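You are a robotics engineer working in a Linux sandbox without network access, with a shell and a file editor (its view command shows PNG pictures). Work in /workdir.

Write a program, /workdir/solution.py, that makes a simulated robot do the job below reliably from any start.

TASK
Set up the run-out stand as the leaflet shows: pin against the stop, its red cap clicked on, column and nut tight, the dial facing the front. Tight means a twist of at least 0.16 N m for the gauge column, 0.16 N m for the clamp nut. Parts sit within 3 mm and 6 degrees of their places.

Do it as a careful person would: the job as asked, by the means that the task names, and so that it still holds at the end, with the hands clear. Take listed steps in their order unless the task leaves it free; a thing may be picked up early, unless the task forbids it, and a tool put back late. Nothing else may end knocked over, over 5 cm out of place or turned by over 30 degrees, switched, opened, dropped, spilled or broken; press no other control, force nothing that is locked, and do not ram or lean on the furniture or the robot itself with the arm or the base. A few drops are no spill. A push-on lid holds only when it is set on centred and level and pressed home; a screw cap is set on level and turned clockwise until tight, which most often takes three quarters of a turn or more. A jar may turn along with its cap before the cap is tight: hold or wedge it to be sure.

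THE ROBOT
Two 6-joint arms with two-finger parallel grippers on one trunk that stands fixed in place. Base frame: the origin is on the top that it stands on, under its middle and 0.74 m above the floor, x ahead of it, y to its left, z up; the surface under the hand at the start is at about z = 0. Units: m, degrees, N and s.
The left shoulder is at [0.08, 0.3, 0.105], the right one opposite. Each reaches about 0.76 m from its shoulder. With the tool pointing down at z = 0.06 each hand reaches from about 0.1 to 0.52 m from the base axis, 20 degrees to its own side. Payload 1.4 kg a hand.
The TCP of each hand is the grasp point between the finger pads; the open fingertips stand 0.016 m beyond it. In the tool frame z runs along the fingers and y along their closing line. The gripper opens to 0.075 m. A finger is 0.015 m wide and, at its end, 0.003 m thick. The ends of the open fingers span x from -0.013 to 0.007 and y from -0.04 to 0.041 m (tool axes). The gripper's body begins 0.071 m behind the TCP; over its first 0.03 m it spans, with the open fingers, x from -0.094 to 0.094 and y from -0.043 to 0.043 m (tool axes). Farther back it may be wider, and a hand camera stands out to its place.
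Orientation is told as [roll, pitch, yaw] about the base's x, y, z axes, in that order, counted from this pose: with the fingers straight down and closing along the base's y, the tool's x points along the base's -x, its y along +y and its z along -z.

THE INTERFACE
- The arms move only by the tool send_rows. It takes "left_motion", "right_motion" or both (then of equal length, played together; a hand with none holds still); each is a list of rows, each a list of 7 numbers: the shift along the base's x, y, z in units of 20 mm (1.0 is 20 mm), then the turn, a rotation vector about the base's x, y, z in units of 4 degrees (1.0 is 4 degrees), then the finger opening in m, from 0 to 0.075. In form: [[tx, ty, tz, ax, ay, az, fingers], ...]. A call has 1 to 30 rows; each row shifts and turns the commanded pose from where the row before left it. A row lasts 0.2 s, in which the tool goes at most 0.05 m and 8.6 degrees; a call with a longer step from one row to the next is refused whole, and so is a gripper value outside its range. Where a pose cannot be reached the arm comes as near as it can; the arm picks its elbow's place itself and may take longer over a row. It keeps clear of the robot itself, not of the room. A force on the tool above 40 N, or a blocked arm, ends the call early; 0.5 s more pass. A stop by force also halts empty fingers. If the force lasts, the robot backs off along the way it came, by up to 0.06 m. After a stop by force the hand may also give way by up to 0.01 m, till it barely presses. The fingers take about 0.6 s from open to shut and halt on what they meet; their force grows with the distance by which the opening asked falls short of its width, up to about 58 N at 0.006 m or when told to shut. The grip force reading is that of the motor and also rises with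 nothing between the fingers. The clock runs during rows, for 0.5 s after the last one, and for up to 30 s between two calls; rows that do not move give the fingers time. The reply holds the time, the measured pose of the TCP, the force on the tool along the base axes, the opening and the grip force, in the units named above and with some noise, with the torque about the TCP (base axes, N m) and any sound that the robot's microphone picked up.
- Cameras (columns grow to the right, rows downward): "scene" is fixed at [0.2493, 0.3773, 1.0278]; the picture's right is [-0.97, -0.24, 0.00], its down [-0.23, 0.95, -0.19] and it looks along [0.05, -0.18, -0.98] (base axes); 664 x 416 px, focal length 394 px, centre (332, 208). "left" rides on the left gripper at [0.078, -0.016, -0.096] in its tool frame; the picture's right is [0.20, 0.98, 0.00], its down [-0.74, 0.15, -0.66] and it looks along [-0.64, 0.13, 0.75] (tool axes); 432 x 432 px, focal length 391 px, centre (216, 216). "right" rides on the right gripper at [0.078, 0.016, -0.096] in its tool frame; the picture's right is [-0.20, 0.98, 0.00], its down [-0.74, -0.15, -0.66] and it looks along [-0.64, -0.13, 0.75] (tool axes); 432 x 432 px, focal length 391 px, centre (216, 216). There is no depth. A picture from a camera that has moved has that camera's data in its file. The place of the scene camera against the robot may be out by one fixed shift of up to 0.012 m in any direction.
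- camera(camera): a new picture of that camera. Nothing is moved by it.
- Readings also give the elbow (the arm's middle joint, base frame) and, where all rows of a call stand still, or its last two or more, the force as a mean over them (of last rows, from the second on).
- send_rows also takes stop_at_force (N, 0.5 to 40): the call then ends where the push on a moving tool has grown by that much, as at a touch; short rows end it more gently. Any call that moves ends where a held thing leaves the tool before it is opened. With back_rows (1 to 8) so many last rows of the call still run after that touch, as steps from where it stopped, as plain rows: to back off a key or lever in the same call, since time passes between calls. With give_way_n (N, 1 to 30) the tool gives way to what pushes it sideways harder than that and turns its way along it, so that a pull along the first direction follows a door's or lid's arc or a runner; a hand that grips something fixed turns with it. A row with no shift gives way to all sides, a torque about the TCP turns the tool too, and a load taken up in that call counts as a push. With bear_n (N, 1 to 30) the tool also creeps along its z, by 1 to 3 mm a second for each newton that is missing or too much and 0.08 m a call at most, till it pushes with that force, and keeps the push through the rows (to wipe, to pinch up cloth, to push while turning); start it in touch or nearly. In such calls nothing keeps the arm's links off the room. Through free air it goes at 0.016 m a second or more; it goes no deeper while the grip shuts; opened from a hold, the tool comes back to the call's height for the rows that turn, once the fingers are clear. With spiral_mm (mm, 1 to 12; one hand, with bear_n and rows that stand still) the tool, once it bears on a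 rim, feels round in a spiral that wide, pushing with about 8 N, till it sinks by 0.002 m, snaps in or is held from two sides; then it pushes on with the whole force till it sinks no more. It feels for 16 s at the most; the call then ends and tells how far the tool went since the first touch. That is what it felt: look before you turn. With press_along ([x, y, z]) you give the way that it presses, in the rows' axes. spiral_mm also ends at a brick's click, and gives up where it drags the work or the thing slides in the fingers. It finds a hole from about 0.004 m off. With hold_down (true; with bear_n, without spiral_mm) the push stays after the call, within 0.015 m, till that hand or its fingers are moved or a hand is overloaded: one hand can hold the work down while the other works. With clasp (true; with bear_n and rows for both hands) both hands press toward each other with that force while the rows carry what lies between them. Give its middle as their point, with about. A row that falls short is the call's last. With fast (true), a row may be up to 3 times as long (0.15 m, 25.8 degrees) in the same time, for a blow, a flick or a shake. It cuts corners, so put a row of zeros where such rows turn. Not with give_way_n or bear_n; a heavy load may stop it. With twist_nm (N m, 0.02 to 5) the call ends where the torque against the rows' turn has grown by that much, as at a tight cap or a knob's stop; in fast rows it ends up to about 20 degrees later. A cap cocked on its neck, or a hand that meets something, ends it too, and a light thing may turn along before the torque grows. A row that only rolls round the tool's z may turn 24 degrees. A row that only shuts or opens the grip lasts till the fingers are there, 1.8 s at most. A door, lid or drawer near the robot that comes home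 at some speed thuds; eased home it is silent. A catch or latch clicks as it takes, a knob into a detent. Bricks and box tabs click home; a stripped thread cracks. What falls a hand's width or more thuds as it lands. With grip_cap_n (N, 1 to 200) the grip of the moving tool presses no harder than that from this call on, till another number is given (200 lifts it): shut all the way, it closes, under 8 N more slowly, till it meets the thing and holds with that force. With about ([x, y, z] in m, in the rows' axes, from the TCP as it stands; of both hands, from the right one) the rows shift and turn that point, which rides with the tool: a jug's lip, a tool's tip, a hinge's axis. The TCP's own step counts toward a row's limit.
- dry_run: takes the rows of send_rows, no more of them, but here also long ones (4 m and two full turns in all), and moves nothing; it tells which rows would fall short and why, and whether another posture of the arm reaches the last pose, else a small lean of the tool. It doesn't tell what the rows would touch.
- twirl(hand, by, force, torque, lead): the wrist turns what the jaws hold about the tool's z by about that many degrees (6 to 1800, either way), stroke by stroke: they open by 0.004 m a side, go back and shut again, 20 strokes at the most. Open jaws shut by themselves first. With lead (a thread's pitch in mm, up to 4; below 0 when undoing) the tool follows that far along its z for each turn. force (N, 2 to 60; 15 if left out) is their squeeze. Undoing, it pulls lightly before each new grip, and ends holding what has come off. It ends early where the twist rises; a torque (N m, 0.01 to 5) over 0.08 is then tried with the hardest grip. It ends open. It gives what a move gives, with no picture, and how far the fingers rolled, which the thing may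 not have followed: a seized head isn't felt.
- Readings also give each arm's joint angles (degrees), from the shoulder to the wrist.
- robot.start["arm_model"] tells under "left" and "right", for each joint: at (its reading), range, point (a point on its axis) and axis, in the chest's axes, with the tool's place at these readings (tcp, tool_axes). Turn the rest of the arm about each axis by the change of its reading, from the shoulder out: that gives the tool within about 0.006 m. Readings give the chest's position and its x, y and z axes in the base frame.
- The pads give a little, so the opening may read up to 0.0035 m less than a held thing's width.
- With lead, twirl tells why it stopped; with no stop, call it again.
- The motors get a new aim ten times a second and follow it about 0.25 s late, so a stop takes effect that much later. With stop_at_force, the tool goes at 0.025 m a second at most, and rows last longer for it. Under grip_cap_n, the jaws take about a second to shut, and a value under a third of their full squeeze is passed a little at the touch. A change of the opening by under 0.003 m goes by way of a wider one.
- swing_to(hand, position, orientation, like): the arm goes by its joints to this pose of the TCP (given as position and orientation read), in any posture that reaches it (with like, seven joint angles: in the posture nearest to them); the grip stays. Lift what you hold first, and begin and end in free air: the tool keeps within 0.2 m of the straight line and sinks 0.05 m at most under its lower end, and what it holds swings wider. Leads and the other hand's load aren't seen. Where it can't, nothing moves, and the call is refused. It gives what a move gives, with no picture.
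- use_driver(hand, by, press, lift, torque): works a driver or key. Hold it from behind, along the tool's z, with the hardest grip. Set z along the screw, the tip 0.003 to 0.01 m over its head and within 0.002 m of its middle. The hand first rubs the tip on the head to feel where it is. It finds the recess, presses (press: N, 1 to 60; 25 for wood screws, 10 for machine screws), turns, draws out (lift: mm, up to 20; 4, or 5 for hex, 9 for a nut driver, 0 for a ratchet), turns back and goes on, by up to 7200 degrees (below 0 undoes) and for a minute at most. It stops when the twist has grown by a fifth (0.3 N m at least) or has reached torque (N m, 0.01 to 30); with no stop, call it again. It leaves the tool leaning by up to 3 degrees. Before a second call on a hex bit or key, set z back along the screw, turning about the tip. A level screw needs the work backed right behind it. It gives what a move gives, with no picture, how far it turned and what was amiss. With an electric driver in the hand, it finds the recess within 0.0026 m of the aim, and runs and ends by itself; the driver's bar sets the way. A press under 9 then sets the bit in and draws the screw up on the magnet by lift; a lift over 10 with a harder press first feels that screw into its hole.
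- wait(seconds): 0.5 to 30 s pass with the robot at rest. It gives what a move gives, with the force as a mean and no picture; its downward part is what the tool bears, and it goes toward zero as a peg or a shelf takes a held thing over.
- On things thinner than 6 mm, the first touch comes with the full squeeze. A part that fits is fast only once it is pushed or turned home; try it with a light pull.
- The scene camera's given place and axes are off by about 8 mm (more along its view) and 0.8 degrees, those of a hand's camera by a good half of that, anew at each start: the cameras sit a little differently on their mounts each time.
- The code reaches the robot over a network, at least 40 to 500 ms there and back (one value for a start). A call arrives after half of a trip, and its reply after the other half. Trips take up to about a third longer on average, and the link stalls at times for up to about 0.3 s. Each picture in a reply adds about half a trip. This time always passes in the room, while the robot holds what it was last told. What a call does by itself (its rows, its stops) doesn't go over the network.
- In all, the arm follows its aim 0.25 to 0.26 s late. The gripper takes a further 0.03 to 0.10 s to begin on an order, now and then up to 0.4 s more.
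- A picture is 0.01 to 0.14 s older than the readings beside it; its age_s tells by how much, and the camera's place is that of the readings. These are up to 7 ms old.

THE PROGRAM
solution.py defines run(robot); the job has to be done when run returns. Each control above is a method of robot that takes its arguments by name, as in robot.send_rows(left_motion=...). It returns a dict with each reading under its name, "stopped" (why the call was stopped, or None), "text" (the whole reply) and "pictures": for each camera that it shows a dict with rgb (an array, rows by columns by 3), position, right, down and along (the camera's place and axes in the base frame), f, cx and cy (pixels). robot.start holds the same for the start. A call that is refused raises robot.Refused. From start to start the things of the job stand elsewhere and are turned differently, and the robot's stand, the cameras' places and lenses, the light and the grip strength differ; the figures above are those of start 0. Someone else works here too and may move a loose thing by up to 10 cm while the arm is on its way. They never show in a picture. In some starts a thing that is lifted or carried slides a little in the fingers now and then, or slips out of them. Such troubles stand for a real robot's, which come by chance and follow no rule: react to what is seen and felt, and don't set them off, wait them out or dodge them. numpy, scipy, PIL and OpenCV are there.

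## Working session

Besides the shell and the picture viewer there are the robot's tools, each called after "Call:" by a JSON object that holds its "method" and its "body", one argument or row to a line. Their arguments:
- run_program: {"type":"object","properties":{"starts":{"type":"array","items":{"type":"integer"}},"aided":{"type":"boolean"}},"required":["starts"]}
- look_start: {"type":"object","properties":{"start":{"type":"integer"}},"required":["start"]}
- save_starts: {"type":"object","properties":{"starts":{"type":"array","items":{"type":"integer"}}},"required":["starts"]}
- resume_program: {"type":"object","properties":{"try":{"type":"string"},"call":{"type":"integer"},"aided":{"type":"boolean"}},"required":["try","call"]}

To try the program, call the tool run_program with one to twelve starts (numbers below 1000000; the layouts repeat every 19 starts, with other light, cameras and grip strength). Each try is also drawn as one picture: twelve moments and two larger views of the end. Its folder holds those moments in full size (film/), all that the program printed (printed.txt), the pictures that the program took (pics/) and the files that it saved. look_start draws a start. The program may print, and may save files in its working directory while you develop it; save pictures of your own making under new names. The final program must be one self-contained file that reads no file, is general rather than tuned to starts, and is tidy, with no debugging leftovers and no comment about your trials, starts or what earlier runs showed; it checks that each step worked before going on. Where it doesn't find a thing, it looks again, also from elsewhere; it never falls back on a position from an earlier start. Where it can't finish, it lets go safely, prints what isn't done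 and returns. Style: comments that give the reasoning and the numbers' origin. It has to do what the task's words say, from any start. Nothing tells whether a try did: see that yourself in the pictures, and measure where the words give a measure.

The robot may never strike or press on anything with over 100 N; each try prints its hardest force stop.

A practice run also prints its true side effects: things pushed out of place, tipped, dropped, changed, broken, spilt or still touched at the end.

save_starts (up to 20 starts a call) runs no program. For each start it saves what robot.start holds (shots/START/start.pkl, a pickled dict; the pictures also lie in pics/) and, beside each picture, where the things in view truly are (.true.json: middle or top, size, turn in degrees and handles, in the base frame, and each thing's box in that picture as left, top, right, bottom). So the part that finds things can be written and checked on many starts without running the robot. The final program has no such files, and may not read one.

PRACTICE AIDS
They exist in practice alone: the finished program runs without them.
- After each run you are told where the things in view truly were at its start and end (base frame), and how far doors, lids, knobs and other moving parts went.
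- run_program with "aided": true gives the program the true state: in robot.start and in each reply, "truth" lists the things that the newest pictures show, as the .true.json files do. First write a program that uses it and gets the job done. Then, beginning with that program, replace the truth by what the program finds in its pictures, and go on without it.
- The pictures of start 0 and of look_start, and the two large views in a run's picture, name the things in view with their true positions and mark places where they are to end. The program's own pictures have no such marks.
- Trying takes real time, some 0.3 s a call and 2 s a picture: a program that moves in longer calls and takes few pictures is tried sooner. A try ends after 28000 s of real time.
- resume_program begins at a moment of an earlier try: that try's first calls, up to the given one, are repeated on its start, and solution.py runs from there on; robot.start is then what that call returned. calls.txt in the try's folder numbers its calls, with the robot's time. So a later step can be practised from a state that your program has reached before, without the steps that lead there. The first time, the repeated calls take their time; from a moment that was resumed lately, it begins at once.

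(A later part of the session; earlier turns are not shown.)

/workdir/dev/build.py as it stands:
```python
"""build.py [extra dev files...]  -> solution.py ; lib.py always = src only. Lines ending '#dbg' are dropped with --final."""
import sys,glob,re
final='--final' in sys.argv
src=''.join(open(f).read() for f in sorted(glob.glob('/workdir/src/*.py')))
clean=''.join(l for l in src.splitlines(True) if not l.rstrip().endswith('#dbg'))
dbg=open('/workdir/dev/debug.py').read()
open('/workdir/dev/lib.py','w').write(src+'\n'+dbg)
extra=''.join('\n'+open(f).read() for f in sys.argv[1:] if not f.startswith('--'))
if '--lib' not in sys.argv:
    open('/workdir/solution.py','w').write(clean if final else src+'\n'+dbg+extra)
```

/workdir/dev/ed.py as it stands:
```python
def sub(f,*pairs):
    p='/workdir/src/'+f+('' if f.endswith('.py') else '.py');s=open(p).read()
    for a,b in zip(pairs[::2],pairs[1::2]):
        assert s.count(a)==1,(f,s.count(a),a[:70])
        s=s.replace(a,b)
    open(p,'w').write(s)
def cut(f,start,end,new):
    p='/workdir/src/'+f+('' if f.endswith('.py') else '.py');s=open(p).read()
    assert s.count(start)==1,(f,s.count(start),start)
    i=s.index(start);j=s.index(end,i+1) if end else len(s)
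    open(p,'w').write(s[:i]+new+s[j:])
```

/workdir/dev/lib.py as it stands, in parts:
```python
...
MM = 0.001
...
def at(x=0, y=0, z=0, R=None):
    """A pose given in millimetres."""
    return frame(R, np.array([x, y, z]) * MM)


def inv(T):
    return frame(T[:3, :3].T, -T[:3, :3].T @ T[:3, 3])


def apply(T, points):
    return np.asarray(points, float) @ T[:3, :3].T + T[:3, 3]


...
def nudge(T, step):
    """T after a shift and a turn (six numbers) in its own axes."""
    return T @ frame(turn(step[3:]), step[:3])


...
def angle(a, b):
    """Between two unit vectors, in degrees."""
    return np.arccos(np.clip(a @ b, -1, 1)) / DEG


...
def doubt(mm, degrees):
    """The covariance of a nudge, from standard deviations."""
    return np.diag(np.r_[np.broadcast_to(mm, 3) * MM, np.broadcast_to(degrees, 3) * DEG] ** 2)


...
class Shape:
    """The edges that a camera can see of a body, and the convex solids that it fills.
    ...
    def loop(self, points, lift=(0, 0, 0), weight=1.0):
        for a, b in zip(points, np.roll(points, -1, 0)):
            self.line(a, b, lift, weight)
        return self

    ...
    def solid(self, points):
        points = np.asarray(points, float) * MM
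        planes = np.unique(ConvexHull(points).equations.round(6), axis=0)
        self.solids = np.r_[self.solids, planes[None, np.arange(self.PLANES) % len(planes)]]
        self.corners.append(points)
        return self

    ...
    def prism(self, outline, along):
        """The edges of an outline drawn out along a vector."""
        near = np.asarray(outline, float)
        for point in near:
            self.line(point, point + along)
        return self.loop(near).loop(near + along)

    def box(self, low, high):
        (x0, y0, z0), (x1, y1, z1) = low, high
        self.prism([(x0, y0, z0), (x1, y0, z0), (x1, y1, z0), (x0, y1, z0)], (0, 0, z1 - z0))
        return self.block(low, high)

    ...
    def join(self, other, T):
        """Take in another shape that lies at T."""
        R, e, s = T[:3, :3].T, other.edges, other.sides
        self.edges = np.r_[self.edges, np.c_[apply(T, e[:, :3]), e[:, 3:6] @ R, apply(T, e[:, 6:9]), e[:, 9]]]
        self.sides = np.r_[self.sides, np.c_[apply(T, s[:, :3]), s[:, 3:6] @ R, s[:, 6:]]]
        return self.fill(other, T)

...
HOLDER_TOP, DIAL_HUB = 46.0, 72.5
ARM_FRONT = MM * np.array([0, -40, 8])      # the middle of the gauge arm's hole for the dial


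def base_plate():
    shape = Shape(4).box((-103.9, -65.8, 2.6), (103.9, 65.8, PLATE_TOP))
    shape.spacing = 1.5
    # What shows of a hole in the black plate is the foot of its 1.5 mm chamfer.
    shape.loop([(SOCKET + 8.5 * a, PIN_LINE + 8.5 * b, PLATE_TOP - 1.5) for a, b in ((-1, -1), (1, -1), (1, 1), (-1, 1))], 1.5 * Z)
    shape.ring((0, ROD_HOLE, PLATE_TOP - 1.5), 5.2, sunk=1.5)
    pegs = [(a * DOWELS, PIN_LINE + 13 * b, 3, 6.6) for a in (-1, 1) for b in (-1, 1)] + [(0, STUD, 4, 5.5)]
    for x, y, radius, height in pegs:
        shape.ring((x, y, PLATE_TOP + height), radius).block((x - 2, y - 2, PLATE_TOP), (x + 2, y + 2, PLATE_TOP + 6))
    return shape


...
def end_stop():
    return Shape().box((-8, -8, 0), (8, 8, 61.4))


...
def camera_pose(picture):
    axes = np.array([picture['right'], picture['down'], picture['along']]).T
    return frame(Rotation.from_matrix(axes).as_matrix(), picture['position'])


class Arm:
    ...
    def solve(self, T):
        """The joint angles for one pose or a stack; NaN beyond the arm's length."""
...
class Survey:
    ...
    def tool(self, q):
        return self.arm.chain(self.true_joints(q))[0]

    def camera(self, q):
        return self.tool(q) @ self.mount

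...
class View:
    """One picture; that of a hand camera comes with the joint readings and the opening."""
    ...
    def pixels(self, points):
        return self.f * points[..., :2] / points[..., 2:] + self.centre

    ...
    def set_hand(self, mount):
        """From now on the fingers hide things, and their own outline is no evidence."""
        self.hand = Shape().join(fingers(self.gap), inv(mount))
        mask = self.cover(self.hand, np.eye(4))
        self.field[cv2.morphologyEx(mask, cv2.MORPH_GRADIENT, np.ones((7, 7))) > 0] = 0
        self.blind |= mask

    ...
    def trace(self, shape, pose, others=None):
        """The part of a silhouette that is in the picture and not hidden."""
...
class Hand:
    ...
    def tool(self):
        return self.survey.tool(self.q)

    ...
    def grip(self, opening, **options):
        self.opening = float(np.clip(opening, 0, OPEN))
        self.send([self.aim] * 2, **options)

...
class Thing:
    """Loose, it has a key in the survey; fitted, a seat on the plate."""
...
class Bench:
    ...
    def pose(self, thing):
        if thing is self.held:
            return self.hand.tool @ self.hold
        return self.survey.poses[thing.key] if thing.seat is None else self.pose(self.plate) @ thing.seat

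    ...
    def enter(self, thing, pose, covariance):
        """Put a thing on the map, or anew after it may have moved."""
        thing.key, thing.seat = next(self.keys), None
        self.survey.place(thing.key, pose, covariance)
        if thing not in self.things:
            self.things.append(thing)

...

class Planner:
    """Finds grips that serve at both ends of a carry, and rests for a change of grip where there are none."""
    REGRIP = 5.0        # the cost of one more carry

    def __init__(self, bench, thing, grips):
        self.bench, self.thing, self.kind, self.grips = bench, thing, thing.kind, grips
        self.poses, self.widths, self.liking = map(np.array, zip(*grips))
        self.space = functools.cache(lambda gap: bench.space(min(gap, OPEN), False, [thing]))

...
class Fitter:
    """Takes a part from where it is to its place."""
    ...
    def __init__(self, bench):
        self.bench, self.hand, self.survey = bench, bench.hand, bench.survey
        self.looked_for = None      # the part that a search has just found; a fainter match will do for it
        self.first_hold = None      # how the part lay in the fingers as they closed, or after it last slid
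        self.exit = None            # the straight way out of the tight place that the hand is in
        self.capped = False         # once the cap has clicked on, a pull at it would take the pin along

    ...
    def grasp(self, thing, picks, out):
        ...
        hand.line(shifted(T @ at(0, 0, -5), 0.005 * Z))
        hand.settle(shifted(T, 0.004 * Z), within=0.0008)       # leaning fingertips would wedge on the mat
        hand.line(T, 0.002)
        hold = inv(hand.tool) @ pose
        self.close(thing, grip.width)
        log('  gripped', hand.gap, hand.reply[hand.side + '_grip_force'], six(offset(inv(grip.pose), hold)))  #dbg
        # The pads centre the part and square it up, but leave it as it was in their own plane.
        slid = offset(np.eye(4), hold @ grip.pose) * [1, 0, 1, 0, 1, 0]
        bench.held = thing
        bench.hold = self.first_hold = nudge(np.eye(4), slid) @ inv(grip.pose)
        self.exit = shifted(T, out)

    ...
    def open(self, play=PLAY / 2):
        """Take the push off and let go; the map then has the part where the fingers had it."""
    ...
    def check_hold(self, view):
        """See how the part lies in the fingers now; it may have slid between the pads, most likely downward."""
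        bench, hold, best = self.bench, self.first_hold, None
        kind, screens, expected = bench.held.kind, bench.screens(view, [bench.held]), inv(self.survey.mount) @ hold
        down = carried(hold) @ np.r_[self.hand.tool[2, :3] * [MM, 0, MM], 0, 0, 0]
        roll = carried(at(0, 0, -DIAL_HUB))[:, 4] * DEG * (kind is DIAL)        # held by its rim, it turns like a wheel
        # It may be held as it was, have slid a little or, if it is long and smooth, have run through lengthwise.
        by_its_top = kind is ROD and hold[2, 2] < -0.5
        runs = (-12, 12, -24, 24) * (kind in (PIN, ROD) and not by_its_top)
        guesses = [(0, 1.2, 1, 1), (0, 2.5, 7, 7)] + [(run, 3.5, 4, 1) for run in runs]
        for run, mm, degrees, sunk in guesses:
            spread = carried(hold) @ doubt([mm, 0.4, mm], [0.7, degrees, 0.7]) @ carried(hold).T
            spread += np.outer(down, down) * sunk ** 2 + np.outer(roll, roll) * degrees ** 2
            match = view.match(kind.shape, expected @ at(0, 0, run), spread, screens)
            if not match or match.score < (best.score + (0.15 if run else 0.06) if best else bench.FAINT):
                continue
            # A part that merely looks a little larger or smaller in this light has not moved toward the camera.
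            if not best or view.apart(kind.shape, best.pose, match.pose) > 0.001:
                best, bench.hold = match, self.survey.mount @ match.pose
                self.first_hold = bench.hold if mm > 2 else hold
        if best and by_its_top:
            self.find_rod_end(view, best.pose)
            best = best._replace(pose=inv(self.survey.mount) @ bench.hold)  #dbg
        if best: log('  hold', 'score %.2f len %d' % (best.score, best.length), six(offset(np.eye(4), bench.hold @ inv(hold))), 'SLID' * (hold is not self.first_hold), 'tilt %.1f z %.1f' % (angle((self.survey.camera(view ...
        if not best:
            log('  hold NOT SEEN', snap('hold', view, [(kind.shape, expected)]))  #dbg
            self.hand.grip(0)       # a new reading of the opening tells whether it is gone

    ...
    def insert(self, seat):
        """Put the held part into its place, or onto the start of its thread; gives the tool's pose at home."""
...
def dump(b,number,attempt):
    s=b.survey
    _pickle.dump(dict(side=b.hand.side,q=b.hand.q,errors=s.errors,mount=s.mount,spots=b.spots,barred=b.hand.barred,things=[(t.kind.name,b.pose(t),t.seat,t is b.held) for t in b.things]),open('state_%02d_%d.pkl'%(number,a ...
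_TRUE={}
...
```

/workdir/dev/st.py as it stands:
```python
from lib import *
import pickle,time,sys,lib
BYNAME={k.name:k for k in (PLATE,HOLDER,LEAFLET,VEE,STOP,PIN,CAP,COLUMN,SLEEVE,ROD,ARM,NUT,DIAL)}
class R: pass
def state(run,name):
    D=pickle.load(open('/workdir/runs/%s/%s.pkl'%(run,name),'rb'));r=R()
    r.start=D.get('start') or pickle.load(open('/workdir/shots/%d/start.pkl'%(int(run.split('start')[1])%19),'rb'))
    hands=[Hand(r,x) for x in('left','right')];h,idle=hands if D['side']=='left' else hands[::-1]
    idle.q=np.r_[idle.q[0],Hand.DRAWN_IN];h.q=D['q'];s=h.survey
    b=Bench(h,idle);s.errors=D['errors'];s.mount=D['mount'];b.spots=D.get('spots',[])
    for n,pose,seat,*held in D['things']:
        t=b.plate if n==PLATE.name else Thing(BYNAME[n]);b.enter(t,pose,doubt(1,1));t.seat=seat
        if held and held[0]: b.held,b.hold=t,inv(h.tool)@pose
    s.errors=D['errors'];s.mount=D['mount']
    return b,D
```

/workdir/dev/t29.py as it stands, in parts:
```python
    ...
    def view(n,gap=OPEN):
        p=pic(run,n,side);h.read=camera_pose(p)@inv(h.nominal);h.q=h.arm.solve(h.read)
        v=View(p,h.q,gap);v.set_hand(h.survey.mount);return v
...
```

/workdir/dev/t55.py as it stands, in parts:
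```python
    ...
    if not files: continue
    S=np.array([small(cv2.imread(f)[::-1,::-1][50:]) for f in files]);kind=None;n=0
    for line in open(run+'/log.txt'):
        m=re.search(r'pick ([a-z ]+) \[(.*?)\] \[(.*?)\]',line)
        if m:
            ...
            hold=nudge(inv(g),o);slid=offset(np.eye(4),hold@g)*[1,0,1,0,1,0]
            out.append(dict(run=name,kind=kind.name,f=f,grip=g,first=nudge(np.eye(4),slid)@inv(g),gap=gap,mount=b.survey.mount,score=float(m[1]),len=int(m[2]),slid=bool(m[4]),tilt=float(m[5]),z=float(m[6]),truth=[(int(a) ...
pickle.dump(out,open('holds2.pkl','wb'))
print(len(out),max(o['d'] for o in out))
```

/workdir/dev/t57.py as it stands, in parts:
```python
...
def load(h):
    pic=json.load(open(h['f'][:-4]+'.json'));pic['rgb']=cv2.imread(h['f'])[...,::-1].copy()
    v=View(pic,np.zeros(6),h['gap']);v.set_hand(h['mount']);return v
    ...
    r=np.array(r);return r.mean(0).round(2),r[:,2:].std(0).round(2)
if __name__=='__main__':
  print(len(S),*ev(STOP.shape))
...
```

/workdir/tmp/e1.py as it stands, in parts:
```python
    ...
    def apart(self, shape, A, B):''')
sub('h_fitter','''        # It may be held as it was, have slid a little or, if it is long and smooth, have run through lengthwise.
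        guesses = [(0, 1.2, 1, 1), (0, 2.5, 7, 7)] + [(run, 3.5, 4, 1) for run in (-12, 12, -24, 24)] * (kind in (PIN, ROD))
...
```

View /workdir/tmp/m.png

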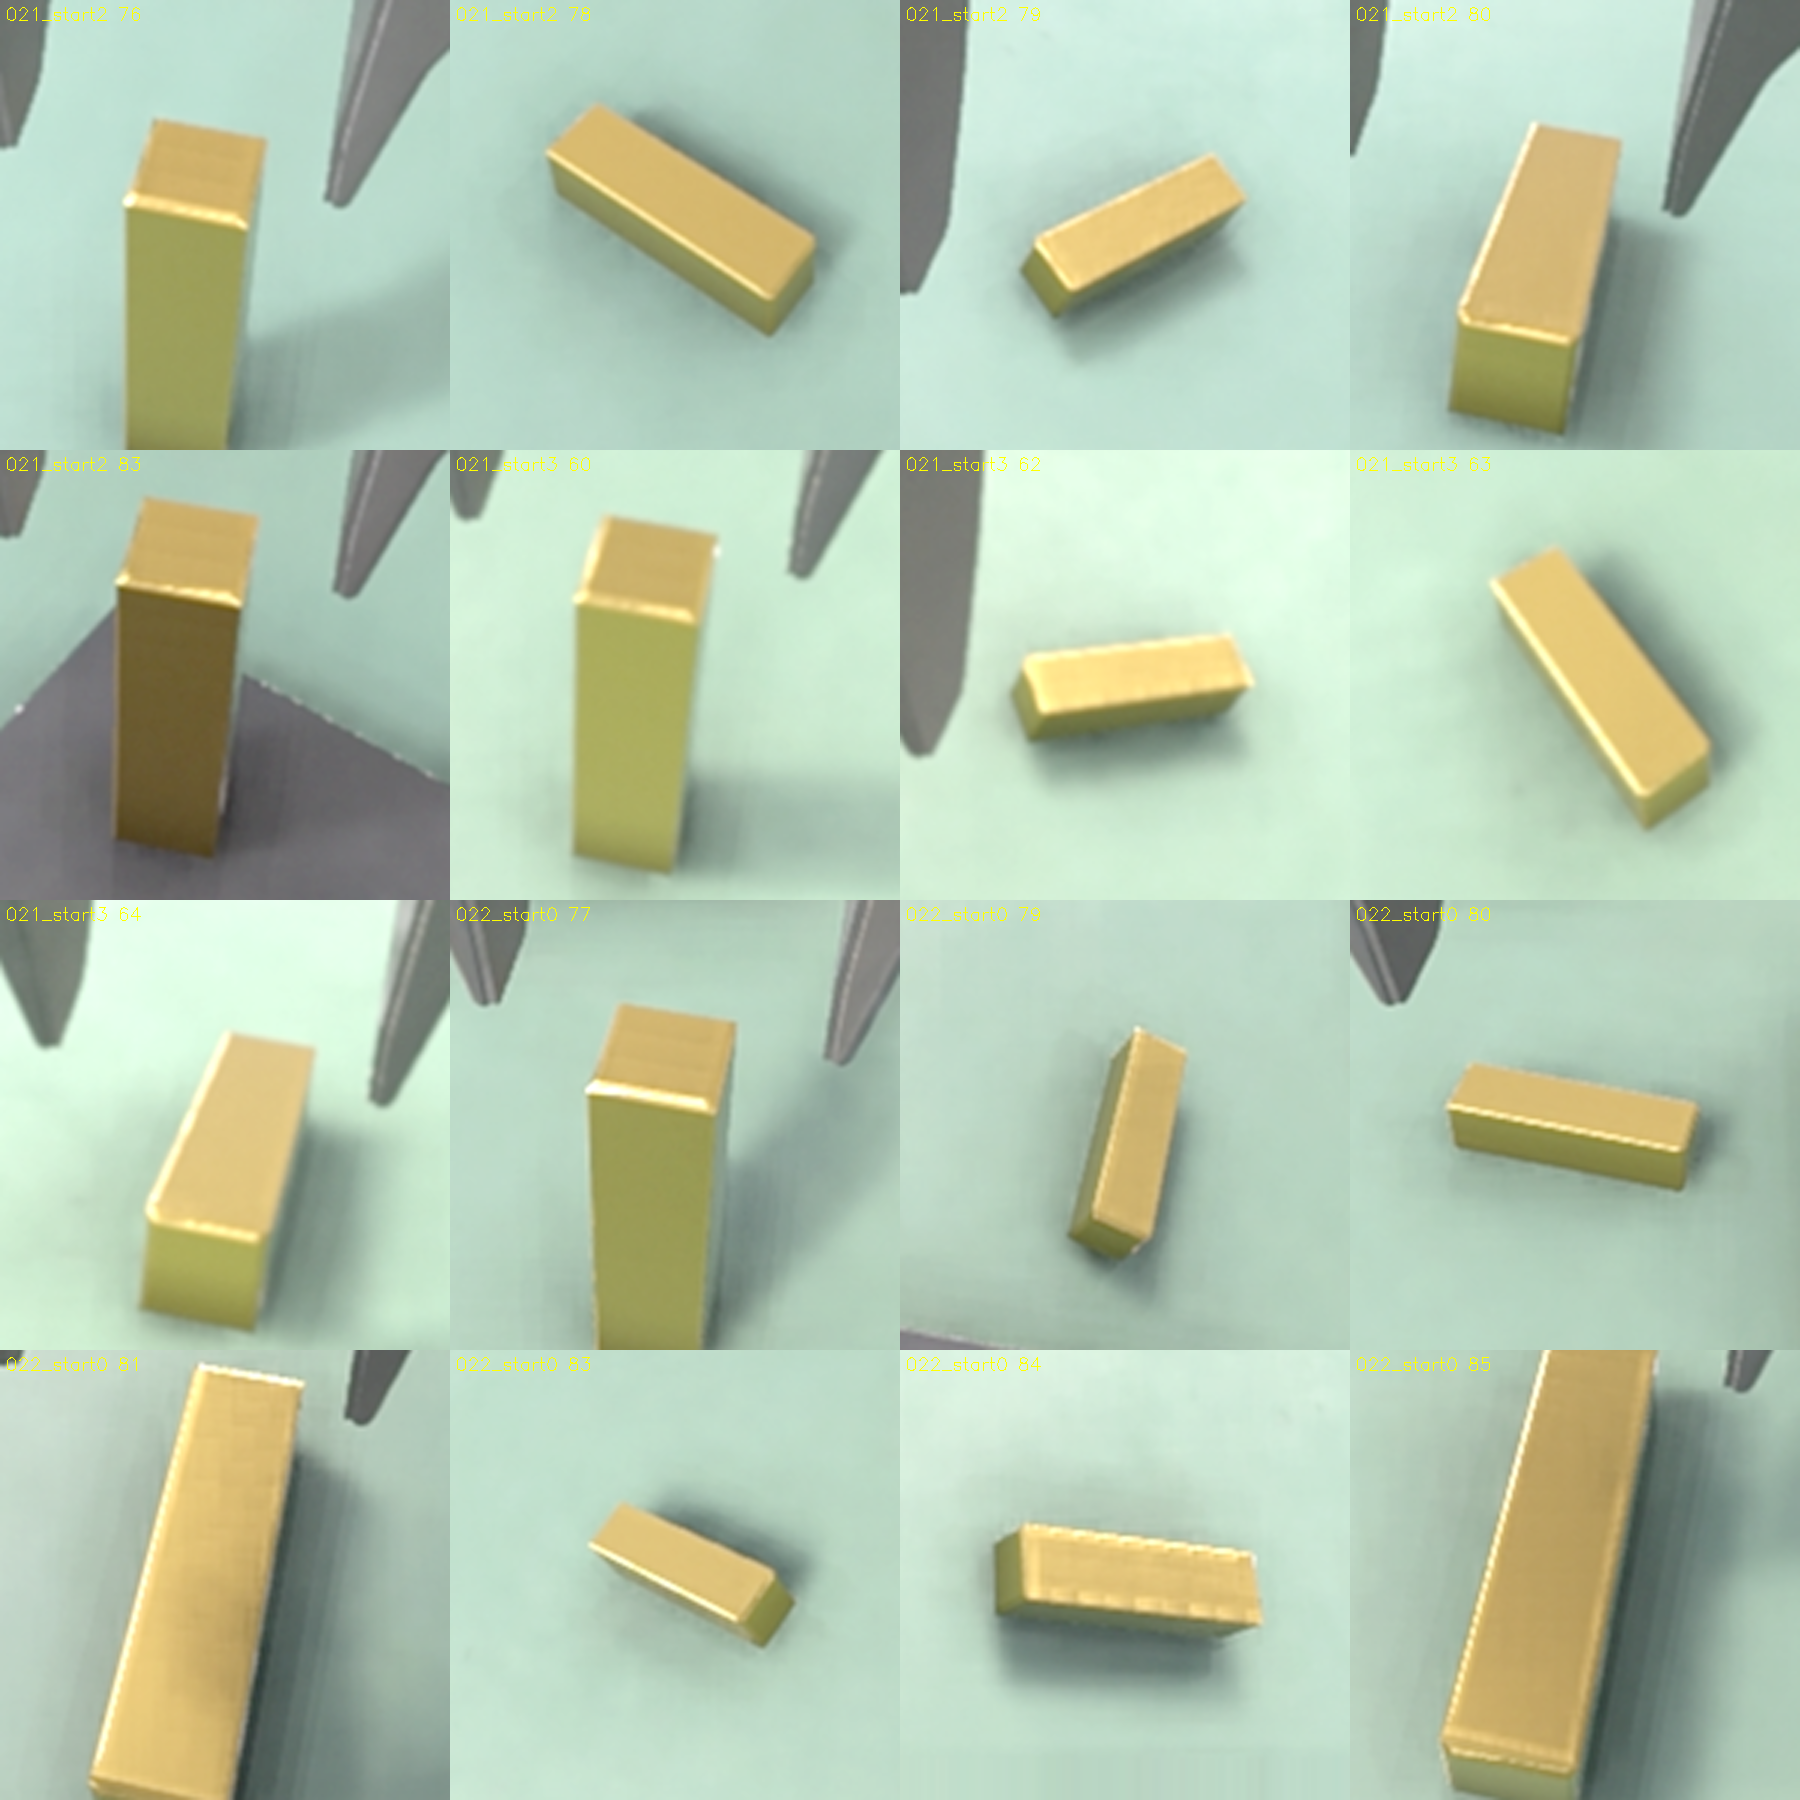

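```bash
cd /workdir/tmp; python - <<'E'
s=open('../dev/t55.py').read()
s=s.replace("        m=re.search(r'pick (","        m=re.search(r'STEP (\\d+) ',line)\n        if m: att=att+1 if int(m[1])==step else 0;step=int(m[1])\n        m=re.search(r'pick (")
s=s.replace("kind=None;n=0","kind=None;n=0;step=-1;att=0").replace("k=k,n=n,","k=k,n=n,step=step,att=att,")
open('../dev/t55.py','w').write(s)
E
python ../dev/t55.py 029 030 031
cat > ../dev/t60.py <<'E'
# replays the recorded in-hand pictures through check_hold
from st import *
import json,os,itertools
lib.log=lambda *a:0;lib.snap=lambda *a:0
H=pickle.load(open('holds2.pkl','rb'))
def replay(kinds,part=0,parts=1):
    out=[]
    groups=[list(g) for _,g in itertools.groupby(H,lambda h:(h['run'],h['n']))]
    for g in [g for g in groups if g[0]['kind'].split()[-1] in kinds or kinds==['all']][part::parts]:
        h=g[0];name='state_%02d_%d'%(h['step'],h['att'])
        if not os.path.exists('/workdir/runs/%s/%s.pkl'%(h['run'],name)): continue
        b,D=state(h['run'],name);kind=BYNAME[h['kind']];hand=b.hand
        views=[]
        for h in g:
            pic=json.load(open(h['f'][:-4]+'.json'));pic['rgb']=cv2.imread(h['f'])[...,::-1].copy()
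            q=hand.arm.solve(camera_pose(pic)@inv(hand.nominal));v=View(pic,q,h['gap']);v.set_hand(b.survey.mount);views.append(v)
        cand=[t for t in b.things if t.kind is kind]
        if not cand: b.enter(Thing(kind),np.eye(4),doubt(1,1));cand=[b.things[-1]]
        t=min(cand,key=lambda t:np.linalg.norm((b.pose(t)-b.survey.camera(views[0].q))[:3,3]))
        f=Fitter(b);b.held=t;t.seat=None;b.hold=f.first_hold=g[0]['first'];hand.grip=lambda *a:0
        if hasattr(f,'take_hold'): f.take_hold(t,g[0]['first'])
        for h,v in zip(g,views):
            hand.q=v.q;before=f.first_hold;f.check_hold(v)
            P=b.survey.tool(v.q)@b.hold;z=apply(P,kind.middle)[2]/MM;tilt=angle(P[:3,2],Z)
            tt,tz=min(h['truth'],key=lambda t:abs(t[1]-z)) if h['truth'] else (np.nan,np.nan)
            if kind.turns[-1][2,2]<0 and abs(180-tilt-tt)<abs(tilt-tt): tilt=180-tilt
            out.append(dict(run=h['run'],n=h['n'],k=h['k'],kind=kind.name,snap=h['snap'],dz=z-tz,dt=tilt-tt,hold=b.hold,logdz=h['z']-tz))
    return out
if __name__=='__main__':
    import multiprocessing as mp
    tag,kinds=sys.argv[1],sys.argv[2:]
    with mp.Pool(2) as p: out=sum(p.starmap(replay,[(kinds,0,2),(kinds,1,2)]),[])
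    pickle.dump(out,open('replay_%s.pkl'%tag,'wb'))
    for kind in sorted({o['kind'] for o in out}):
        O=[o for o in out if o['kind']==kind and o['k']>0 and np.isfinite(o['dz'])];dz=np.array([o['dz'] for o in O]);dt=np.array([o['dt'] for o in O])
        print('%-14s n %3d dz %.1f+-%.2f >3: %d | dtilt rms %.2f >3: %d >5: %d'%(kind,len(O),dz.mean(),dz.std(),(abs(dz-np.median(dz))>3).sum(),np.sqrt((dt**2).mean()),(abs(dt)>3).sum(),(abs(dt)>5).sum()))
E
cd ..; python dev/build.py --lib; cd tmp; export OMP_NUM_THREADS=1 OPENBLAS_NUM_THREADS=1; time python ../dev/t60.py old all
```

```text
1410 0.5168623908461307
clamp nut      n  71 dz -1.2+-0.94 >3: 0 | dtilt rms 0.98 >3: 0 >5: 0
dial gauge     n  79 dz -1.1+-1.00 >3: 0 | dtilt rms 1.29 >3: 4 >5: 0
end stop       n 118 dz -1.5+-1.79 >3: 10 | dtilt rms 3.40 >3: 30 >5: 17
gauge arm      n  95 dz -0.4+-0.96 >3: 2 | dtilt rms 0.55 >3: 0 >5: 0
gauge column   n  81 dz -1.4+-0.85 >3: 0 | dtilt rms 0.54 >3: 0 >5: 0
guide rod      n 130 dz -1.2+-1.14 >3: 2 | dtilt rms 3.90 >3: 26 >5: 19
height sleeve  n 130 dz -2.0+-1.07 >3: 0 | dtilt rms 0.76 >3: 0 >5: 0
red cap        n  98 dz -0.2+-2.58 >3: 21 | dtilt rms 1.27 >3: 2 >5: 0
test pin       n  91 dz -0.4+-1.24 >3: 2 | dtilt rms 2.16 >3: 17 >5: 5
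vee block      n 159 dz 0.3+-1.33 >3: 3 | dtilt rms 1.96 >3: 3 >5: 3
real	2m44.713s
user	5m5.373s
sys	0m13.546s
```

```bash
cd /workdir; python - <<'E'
import sys; sys.path.insert(0,'dev')
from ed import *
sub('b_parts','''    return Shape().box((-8, -8, 0), (8, 8, 61.4))
''','''    def square(half, z):
        return [(half * a, half * b, z) for a, b in CORNERS]

    shape = Shape().prism(square(8, 0.8), 60.5 * Z).loop(square(7.2, 0)).loop(square(7.2, 62.1))      # its ends are chamfered
    return shape.solid(square(7.2, 0) + square(8, 0.8) + square(8, 61.3) + square(7.2, 62.1))
''','''for a, b in ((-1, -1), (1, -1), (1, 1), (-1, 1))], 1.5 * Z)''','''for a, b in CORNERS], 1.5 * Z)''',
'''of the gauge arm's hole for the dial
''','''of the gauge arm's hole for the dial
CORNERS = (-1, -1), (1, -1), (1, 1), (-1, 1)
''')
E
python dev/build.py --lib; cd tmp; export OMP_NUM_THREADS=1 OPENBLAS_NUM_THREADS=1; time python ../dev/t60.py chamfer stop; python - <<'E'
import pickle,numpy as np
for o in pickle.load(open('replay_old.pkl','rb')):
    if o['kind'] in('guide rod','vee block','test pin') and abs(o['dt'])>4.5: print(o['run'],o['kind'],o['n'],o['k'],o['snap'],'%.1f %.1f'%(o['dz'],o['dt']))
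E
```

```text
end stop       n 118 dz -1.4+-2.08 >3: 16 | dtilt rms 3.01 >3: 16 >5: 11
029_start11 test pin 4 2 76 -0.2 5.5
030_start15 test pin 4 2 91 -2.4 4.8
030_start5 guide rod 10 23 192 -0.3 -9.9
030_start5 guide rod 10 24 194 -2.1 -9.7
030_start5 guide rod 10 25 196 -1.0 -9.8
030_start5 guide rod 10 26 198 -1.2 -11.6
030_start5 guide rod 10 27 200 -0.2 -12.0
030_start5 guide rod 10 28 202 -3.1 -13.6
030_start5 guide rod 10 29 203 -0.9 -13.7
030_start5 guide rod 10 30 205 -1.3 -14.4
030_start5 guide rod 10 31 207 -2.4 -15.5
031_start32 vee block 2 1 54 11.0 -16.5
031_start32 vee block 2 2 56 4.3 -12.5
031_start32 vee block 2 3 58 5.6 -12.0
029_start10 guide rod 10 3 150 -5.4 7.8
029_start10 guide rod 10 4 151 -2.9 6.5
029_start10 guide rod 10 5 153 -2.3 6.3
029_start10 guide rod 10 6 155 -3.4 6.8
029_start10 guide rod 10 7 157 -1.6 7.4
029_start14 guide rod 10 0 141 1.2 8.6
030_start11 test pin 4 2 78 -0.8 4.9
030_start11 test pin 4 3 80 0.3 5.1
030_start11 test pin 4 4 82 -0.4 5.3
030_start11 test pin 4 5 84 0.1 5.4
030_start15 guide rod 9 0 153 1.5 7.8
031_start21 guide rod 9 3 129 -0.9 -5.5
031_start21 guide rod 9 4 131 -2.2 -5.7
031_start21 guide rod 9 5 132 -0.2 -5.1
031_start21 guide rod 9 7 136 -1.0 -5.5
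031_start21 guide rod 9 8 138 -2.6 -5.5
031_start37 test pin 4 12 124 -1.6 -5.5
031_start37 test pin 4 15 129 2.9 -4.7
real	0m16.369s
user	0m28.330s
sys	0m1.402s
```

```bash
cd /workdir; python - <<'E'
import sys; sys.path.insert(0,'dev')
from ed import *
sub('h_fitter','''        self.first_hold = None      # how the part lay in the fingers as they closed, or after it last slid
''','''        self.first_hold = None      # how the part lay in the fingers as they closed, or in its clearest picture since
        self.clearest = None        # the match in that picture
''','''        bench.held = thing
        bench.hold = self.first_hold = nudge(np.eye(4), slid) @ inv(grip.pose)
''','''        bench.held, self.clearest = thing, None
        bench.hold = self.first_hold = nudge(np.eye(4), slid) @ inv(grip.pose)
''','''            match = view.match(kind.shape, expected @ at(0, 0, run), spread, screens)
            if not match or match.score < (best.score + (0.15 if run else 0.06) if best else bench.FAINT):
                continue
''','''            if mm < 2 and self.clearest:        # what is hidden now is taken from the earlier picture
                spread = np.linalg.inv(np.linalg.inv(spread) + TUNE[0] * self.clearest.H)
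            match = view.match(kind.shape, expected @ at(0, 0, run), spread, screens)
            if not match or match.score < (best.score + max(0.15 if run else 0.06, TUNE[1] / match.length) if best else bench.FAINT):
                continue
''','''                best, bench.hold = match, self.survey.mount @ match.pose
                self.first_hold = bench.hold if mm > 2 else hold
''','''                best, bench.hold, slid = match, self.survey.mount @ match.pose, mm > 2
        if best and (slid or not self.clearest or best.score * best.length > self.clearest.score * self.clearest.length):
            self.first_hold, self.clearest = bench.hold, best
''',"'SLID' * (hold is not self.first_hold)","'SLID' * slid",
'''class Planner:''','''TUNE = [float(x) for x in __import__('os').environ.get('TUNE', '0.3 0').split()]
class Planner:''')
E
python dev/build.py --lib; cd tmp; export OMP_NUM_THREADS=1 OPENBLAS_NUM_THREADS=1; for t in "0.1 0" "0.3 0" "1 0" "0.3 6" "0.3 9"; do echo $t; TUNE="$t" python ../dev/t60.py new stop rod pin; done
```

```text
0.1 0
end stop       n 118 dz -1.5+-1.31 >3: 2 | dtilt rms 2.60 >3: 15 >5: 8
guide rod      n 130 dz -1.1+-1.15 >3: 1 | dtilt rms 1.84 >3: 10 >5: 4
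test pin       n  91 dz -0.5+-1.27 >3: 1 | dtilt rms 2.02 >3: 14 >5: 3
0.3 0
end stop       n 118 dz -1.4+-1.31 >3: 2 | dtilt rms 2.59 >3: 16 >5: 8
guide rod      n 130 dz -1.1+-1.14 >3: 1 | dtilt rms 3.41 >3: 12 >5: 12
test pin       n  91 dz -0.4+-1.26 >3: 1 | dtilt rms 1.88 >3: 12 >5: 1
1 0
end stop       n 118 dz -1.5+-1.33 >3: 2 | dtilt rms 2.51 >3: 16 >5: 9
guide rod      n 130 dz -1.1+-1.13 >3: 1 | dtilt rms 3.89 >3: 13 >5: 12
test pin       n  91 dz -0.4+-1.27 >3: 1 | dtilt rms 1.59 >3: 11 >5: 0
0.3 6
end stop       n 118 dz -1.4+-1.29 >3: 2 | dtilt rms 2.53 >3: 15 >5: 7
guide rod      n 130 dz -1.3+-1.18 >3: 1 | dtilt rms 2.00 >3: 9 >5: 5
test pin       n  91 dz -0.4+-1.26 >3: 1 | dtilt rms 1.88 >3: 12 >5: 1
0.3 9
end stop       n 118 dz -1.5+-1.32 >3: 2 | dtilt rms 2.55 >3: 14 >5: 8
guide rod      n 130 dz -1.3+-1.16 >3: 1 | dtilt rms 2.76 >3: 9 >5: 9
test pin       n  91 dz -0.5+-1.34 >3: 3 | dtilt rms 2.00 >3: 10 >5: 2
```

```bash
cd /workdir/tmp; export OMP_NUM_THREADS=1 OPENBLAS_NUM_THREADS=1; TUNE="0.3 6" python ../dev/t60.py new stop rod pin >/dev/null; python - <<'E'
import pickle,numpy as np,itertools
H={(h['run'],h['snap']):h for h in pickle.load(open('holds2.pkl','rb'))}
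for key,g in itertools.groupby(pickle.load(open('replay_new.pkl','rb')),lambda o:(o['run'],o['kind'],o['n'])):
    g=list(g)
    if max(abs(o['dt']) for o in g)>3.2: print(key,' | '.join('%d: %.0f %.0f (t%s)'%(o['snap'],o['dz'],o['dt'],H[o['run'],o['snap']]['truth'][0][0] if H[o['run'],o['snap']]['truth'] else '?') for o in g[:40] if len(g)<8 or abs(o['dt'])>3))
E
```

```text
('029_start14', 'end stop', 3) 72: -3 -5 (t9) | 74: 1 -5 (t7) | 76: -3 -7 (t8) | 78: -3 -8 (t9) | 80: -5 -9 (t10) | 81: -3 -8 (t10) | 83: -3 -8 (t9) | 87: -4 -6 (t7)
('029_start18', 'end stop', 3) 68: 1 1 (t0) | 69: -3 11 (t1) | 71: -3 4 (t4)
('030_start11', 'test pin', 4) 75: 4 -0 (t1) | 76: -3 1 (t90) | 78: -2 3 (t93) | 80: -1 3 (t84) | 82: -1 3 (t84) | 84: -1 4 (t84)
('030_start15', 'end stop', 3) 64: -2 5 (t1)
('030_start15', 'guide rod', 9) 153: 2 8 (t0) | 154: -2 -3 (t8) | 156: -2 1 (t1)
('031_start37', 'test pin', 4) 113: -2 -4 (t101) | 114: -0 -4 (t101) | 118: -0 -5 (t99) | 120: -1 -5 (t98) | 122: -1 -5 (t98) | 125: 0 -7 (t101) | 129: 2 -3 (t97)
('029_start7', 'end stop', 3) 70: -2 2 (t1) | 71: -2 -1 (t3) | 73: -1 4 (t7) | 75: -2 4 (t4) | 77: -1 4 (t4) | 79: -2 4 (t4)
('030_start5', 'guide rod', 10) 192: -1 -9 (t16) | 194: -3 -8 (t14) | 196: -2 -8 (t16) | 198: -2 -9 (t16) | 200: -0 -3 (t15) | 202: -2 -4 (t18) | 203: -1 -4 (t18) | 205: -1 -4 (t18) | 207: -2 -5 (t21)
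('031_start30', 'test pin', 4) 67: 1 0 (t1) | 68: 1 4 (t89) | 70: 1 4 (t87)
```

```bash
cd /workdir/tmp; cat > ../dev/t61.py <<'E'
# draws replayed holds: t61.py tag run:snap ...
from st import *
import json
from t57 import load
H={(h['run'],h['snap']):h for h in pickle.load(open('holds2.pkl','rb'))}
O={(o['run'],o['snap']):o for o in pickle.load(open('replay_%s.pkl'%sys.argv[1],'rb'))}
tiles=[]
for a in sys.argv[2:]:
    run,n=a.split(':');h,o=H[run,int(n)],O[run,int(n)];v=load(h);kind=BYNAME[h['kind']]
    im=cv2.resize(np.clip((cv2.imread(h['f'])/255.)**0.7*280,0,255).astype(np.uint8),None,fx=3,fy=3,interpolation=cv2.INTER_CUBIC)
    pose=inv(h['mount'])@o['hold'];pts=v.trace(kind.shape,pose)[0]
    uv=(v.pixels(apply(pose,pts))+0.5)*3
    for p in uv: cv2.circle(im,tuple(p.astype(int)),1,(255,0,255),-1)
    c=cv2.getRectSubPix(im,(420,760),tuple((uv.min(0)+uv.max(0))/2))[::-1,::-1].copy();cv2.putText(c,a+' %.0f %.0f'%(o['dz'],o['dt']),(5,20),0,0.6,(0,255,255),2);tiles.append(c)
while len(tiles)%4: tiles.append(tiles[0]*0)
cv2.imwrite('m.png',np.vstack([np.hstack(tiles[i:i+4]) for i in range(0,len(tiles),4)]))
E
python ../dev/t61.py new 029_start14:72 029_start14:76 029_start18:68 029_start18:69 030_start15:64 029_start7:70 029_start7:73 030_start15:153; grep -B6 " 72$" ../runs/029_start14/log.txt | cut -c1-170;  grep -B6 -A6 "hold.* 68$" ../runs/029_start18/log.txt | cut -c1-170
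```

```text
[ 712]   gripped 0.0152 55.2 [ 0.18 -0.71  0.42 -0.2  -0.16 -0.07]
[ 715]   hold score 0.64 len 103 [ 0.64 -0.72 -1.18 -0.43  0.29  0.25]  tilt 1.2 z 44.6 [(0, 44)] 69
[ 725]   hold score 0.83 len 103 [-0.96 -0.57 -4.75 -1.    9.09  1.12] SLID tilt 9.6 z 69.0 [(1, 68)] 70
[ 726]   plate score 0.71 len 209 [ 0.47 -0.06 -0.06  0.37 -0.26 -0.12] 71
[ 726]    tempered [ 0.16 -0.12 -0.    0.17 -0.19 -0.1 ]
[ 726]   miss [  7.19  -5.37 -12.71  -5.89  -7.49  -0.02]
[ 733]   hold score 0.87 len 91 [ 3.3   0.11  2.83  0.29 -2.25  0.34]  tilt 2.2 z 52.0 [(9, 55)] 72
[ 611]   seat vee block score 0.85 len 192 off 0.4 [-0.08 -0.09 -0.38  0.31 -0.15  0.2 ] 66
[ 611] STEP 2 end stop  t=230
[ 611]  plan end stop direct 1.1
[ 615]  pick end stop [ 0.  0. 46.] [180.  30. 180.] [19. 38. 51. 60.  1. -5.]
[ 616]   sight end stop score 0.88 len 157 [2.04 0.8  1.14 0.56 0.2  4.24] 67
[ 622]   gripped 0.0158 53.1 [ 2.86 -0.24  3.9   0.34 -0.82 -0.01]
[ 624]   hold score 0.84 len 88 [ 0.35  0.34 -0.93 -0.07  0.87  0.36]  tilt 1.2 z 48.2 [(0, 46)] 68
[ 634]   hold score 0.89 len 51 [1.66 0.3  0.82 0.21 3.96 0.15]  tilt 4.5 z 61.4 [(1, 64)] 69
[ 634]   plate score 0.83 len 166 [ 0.44  1.24 -0.8  -0.03  0.63  0.03] 70
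[ 634]    tempered [ 0.7   1.34 -0.49  0.13  0.22 -0.02]
[ 634]   miss [ 5.94 -0.87 -4.91  1.67 -4.05 -0.31]
[ 639]   hold score 0.88 len 38 [ 1.52  0.31  0.77 -0.03  4.01  0.05]  tilt 0.0 z 57.0 [(4, 60)] 71
[ 639]   plate score 0.83 len 169 [ 0.1   0.81 -0.85 -0.06  0.68  0.06] 72
```

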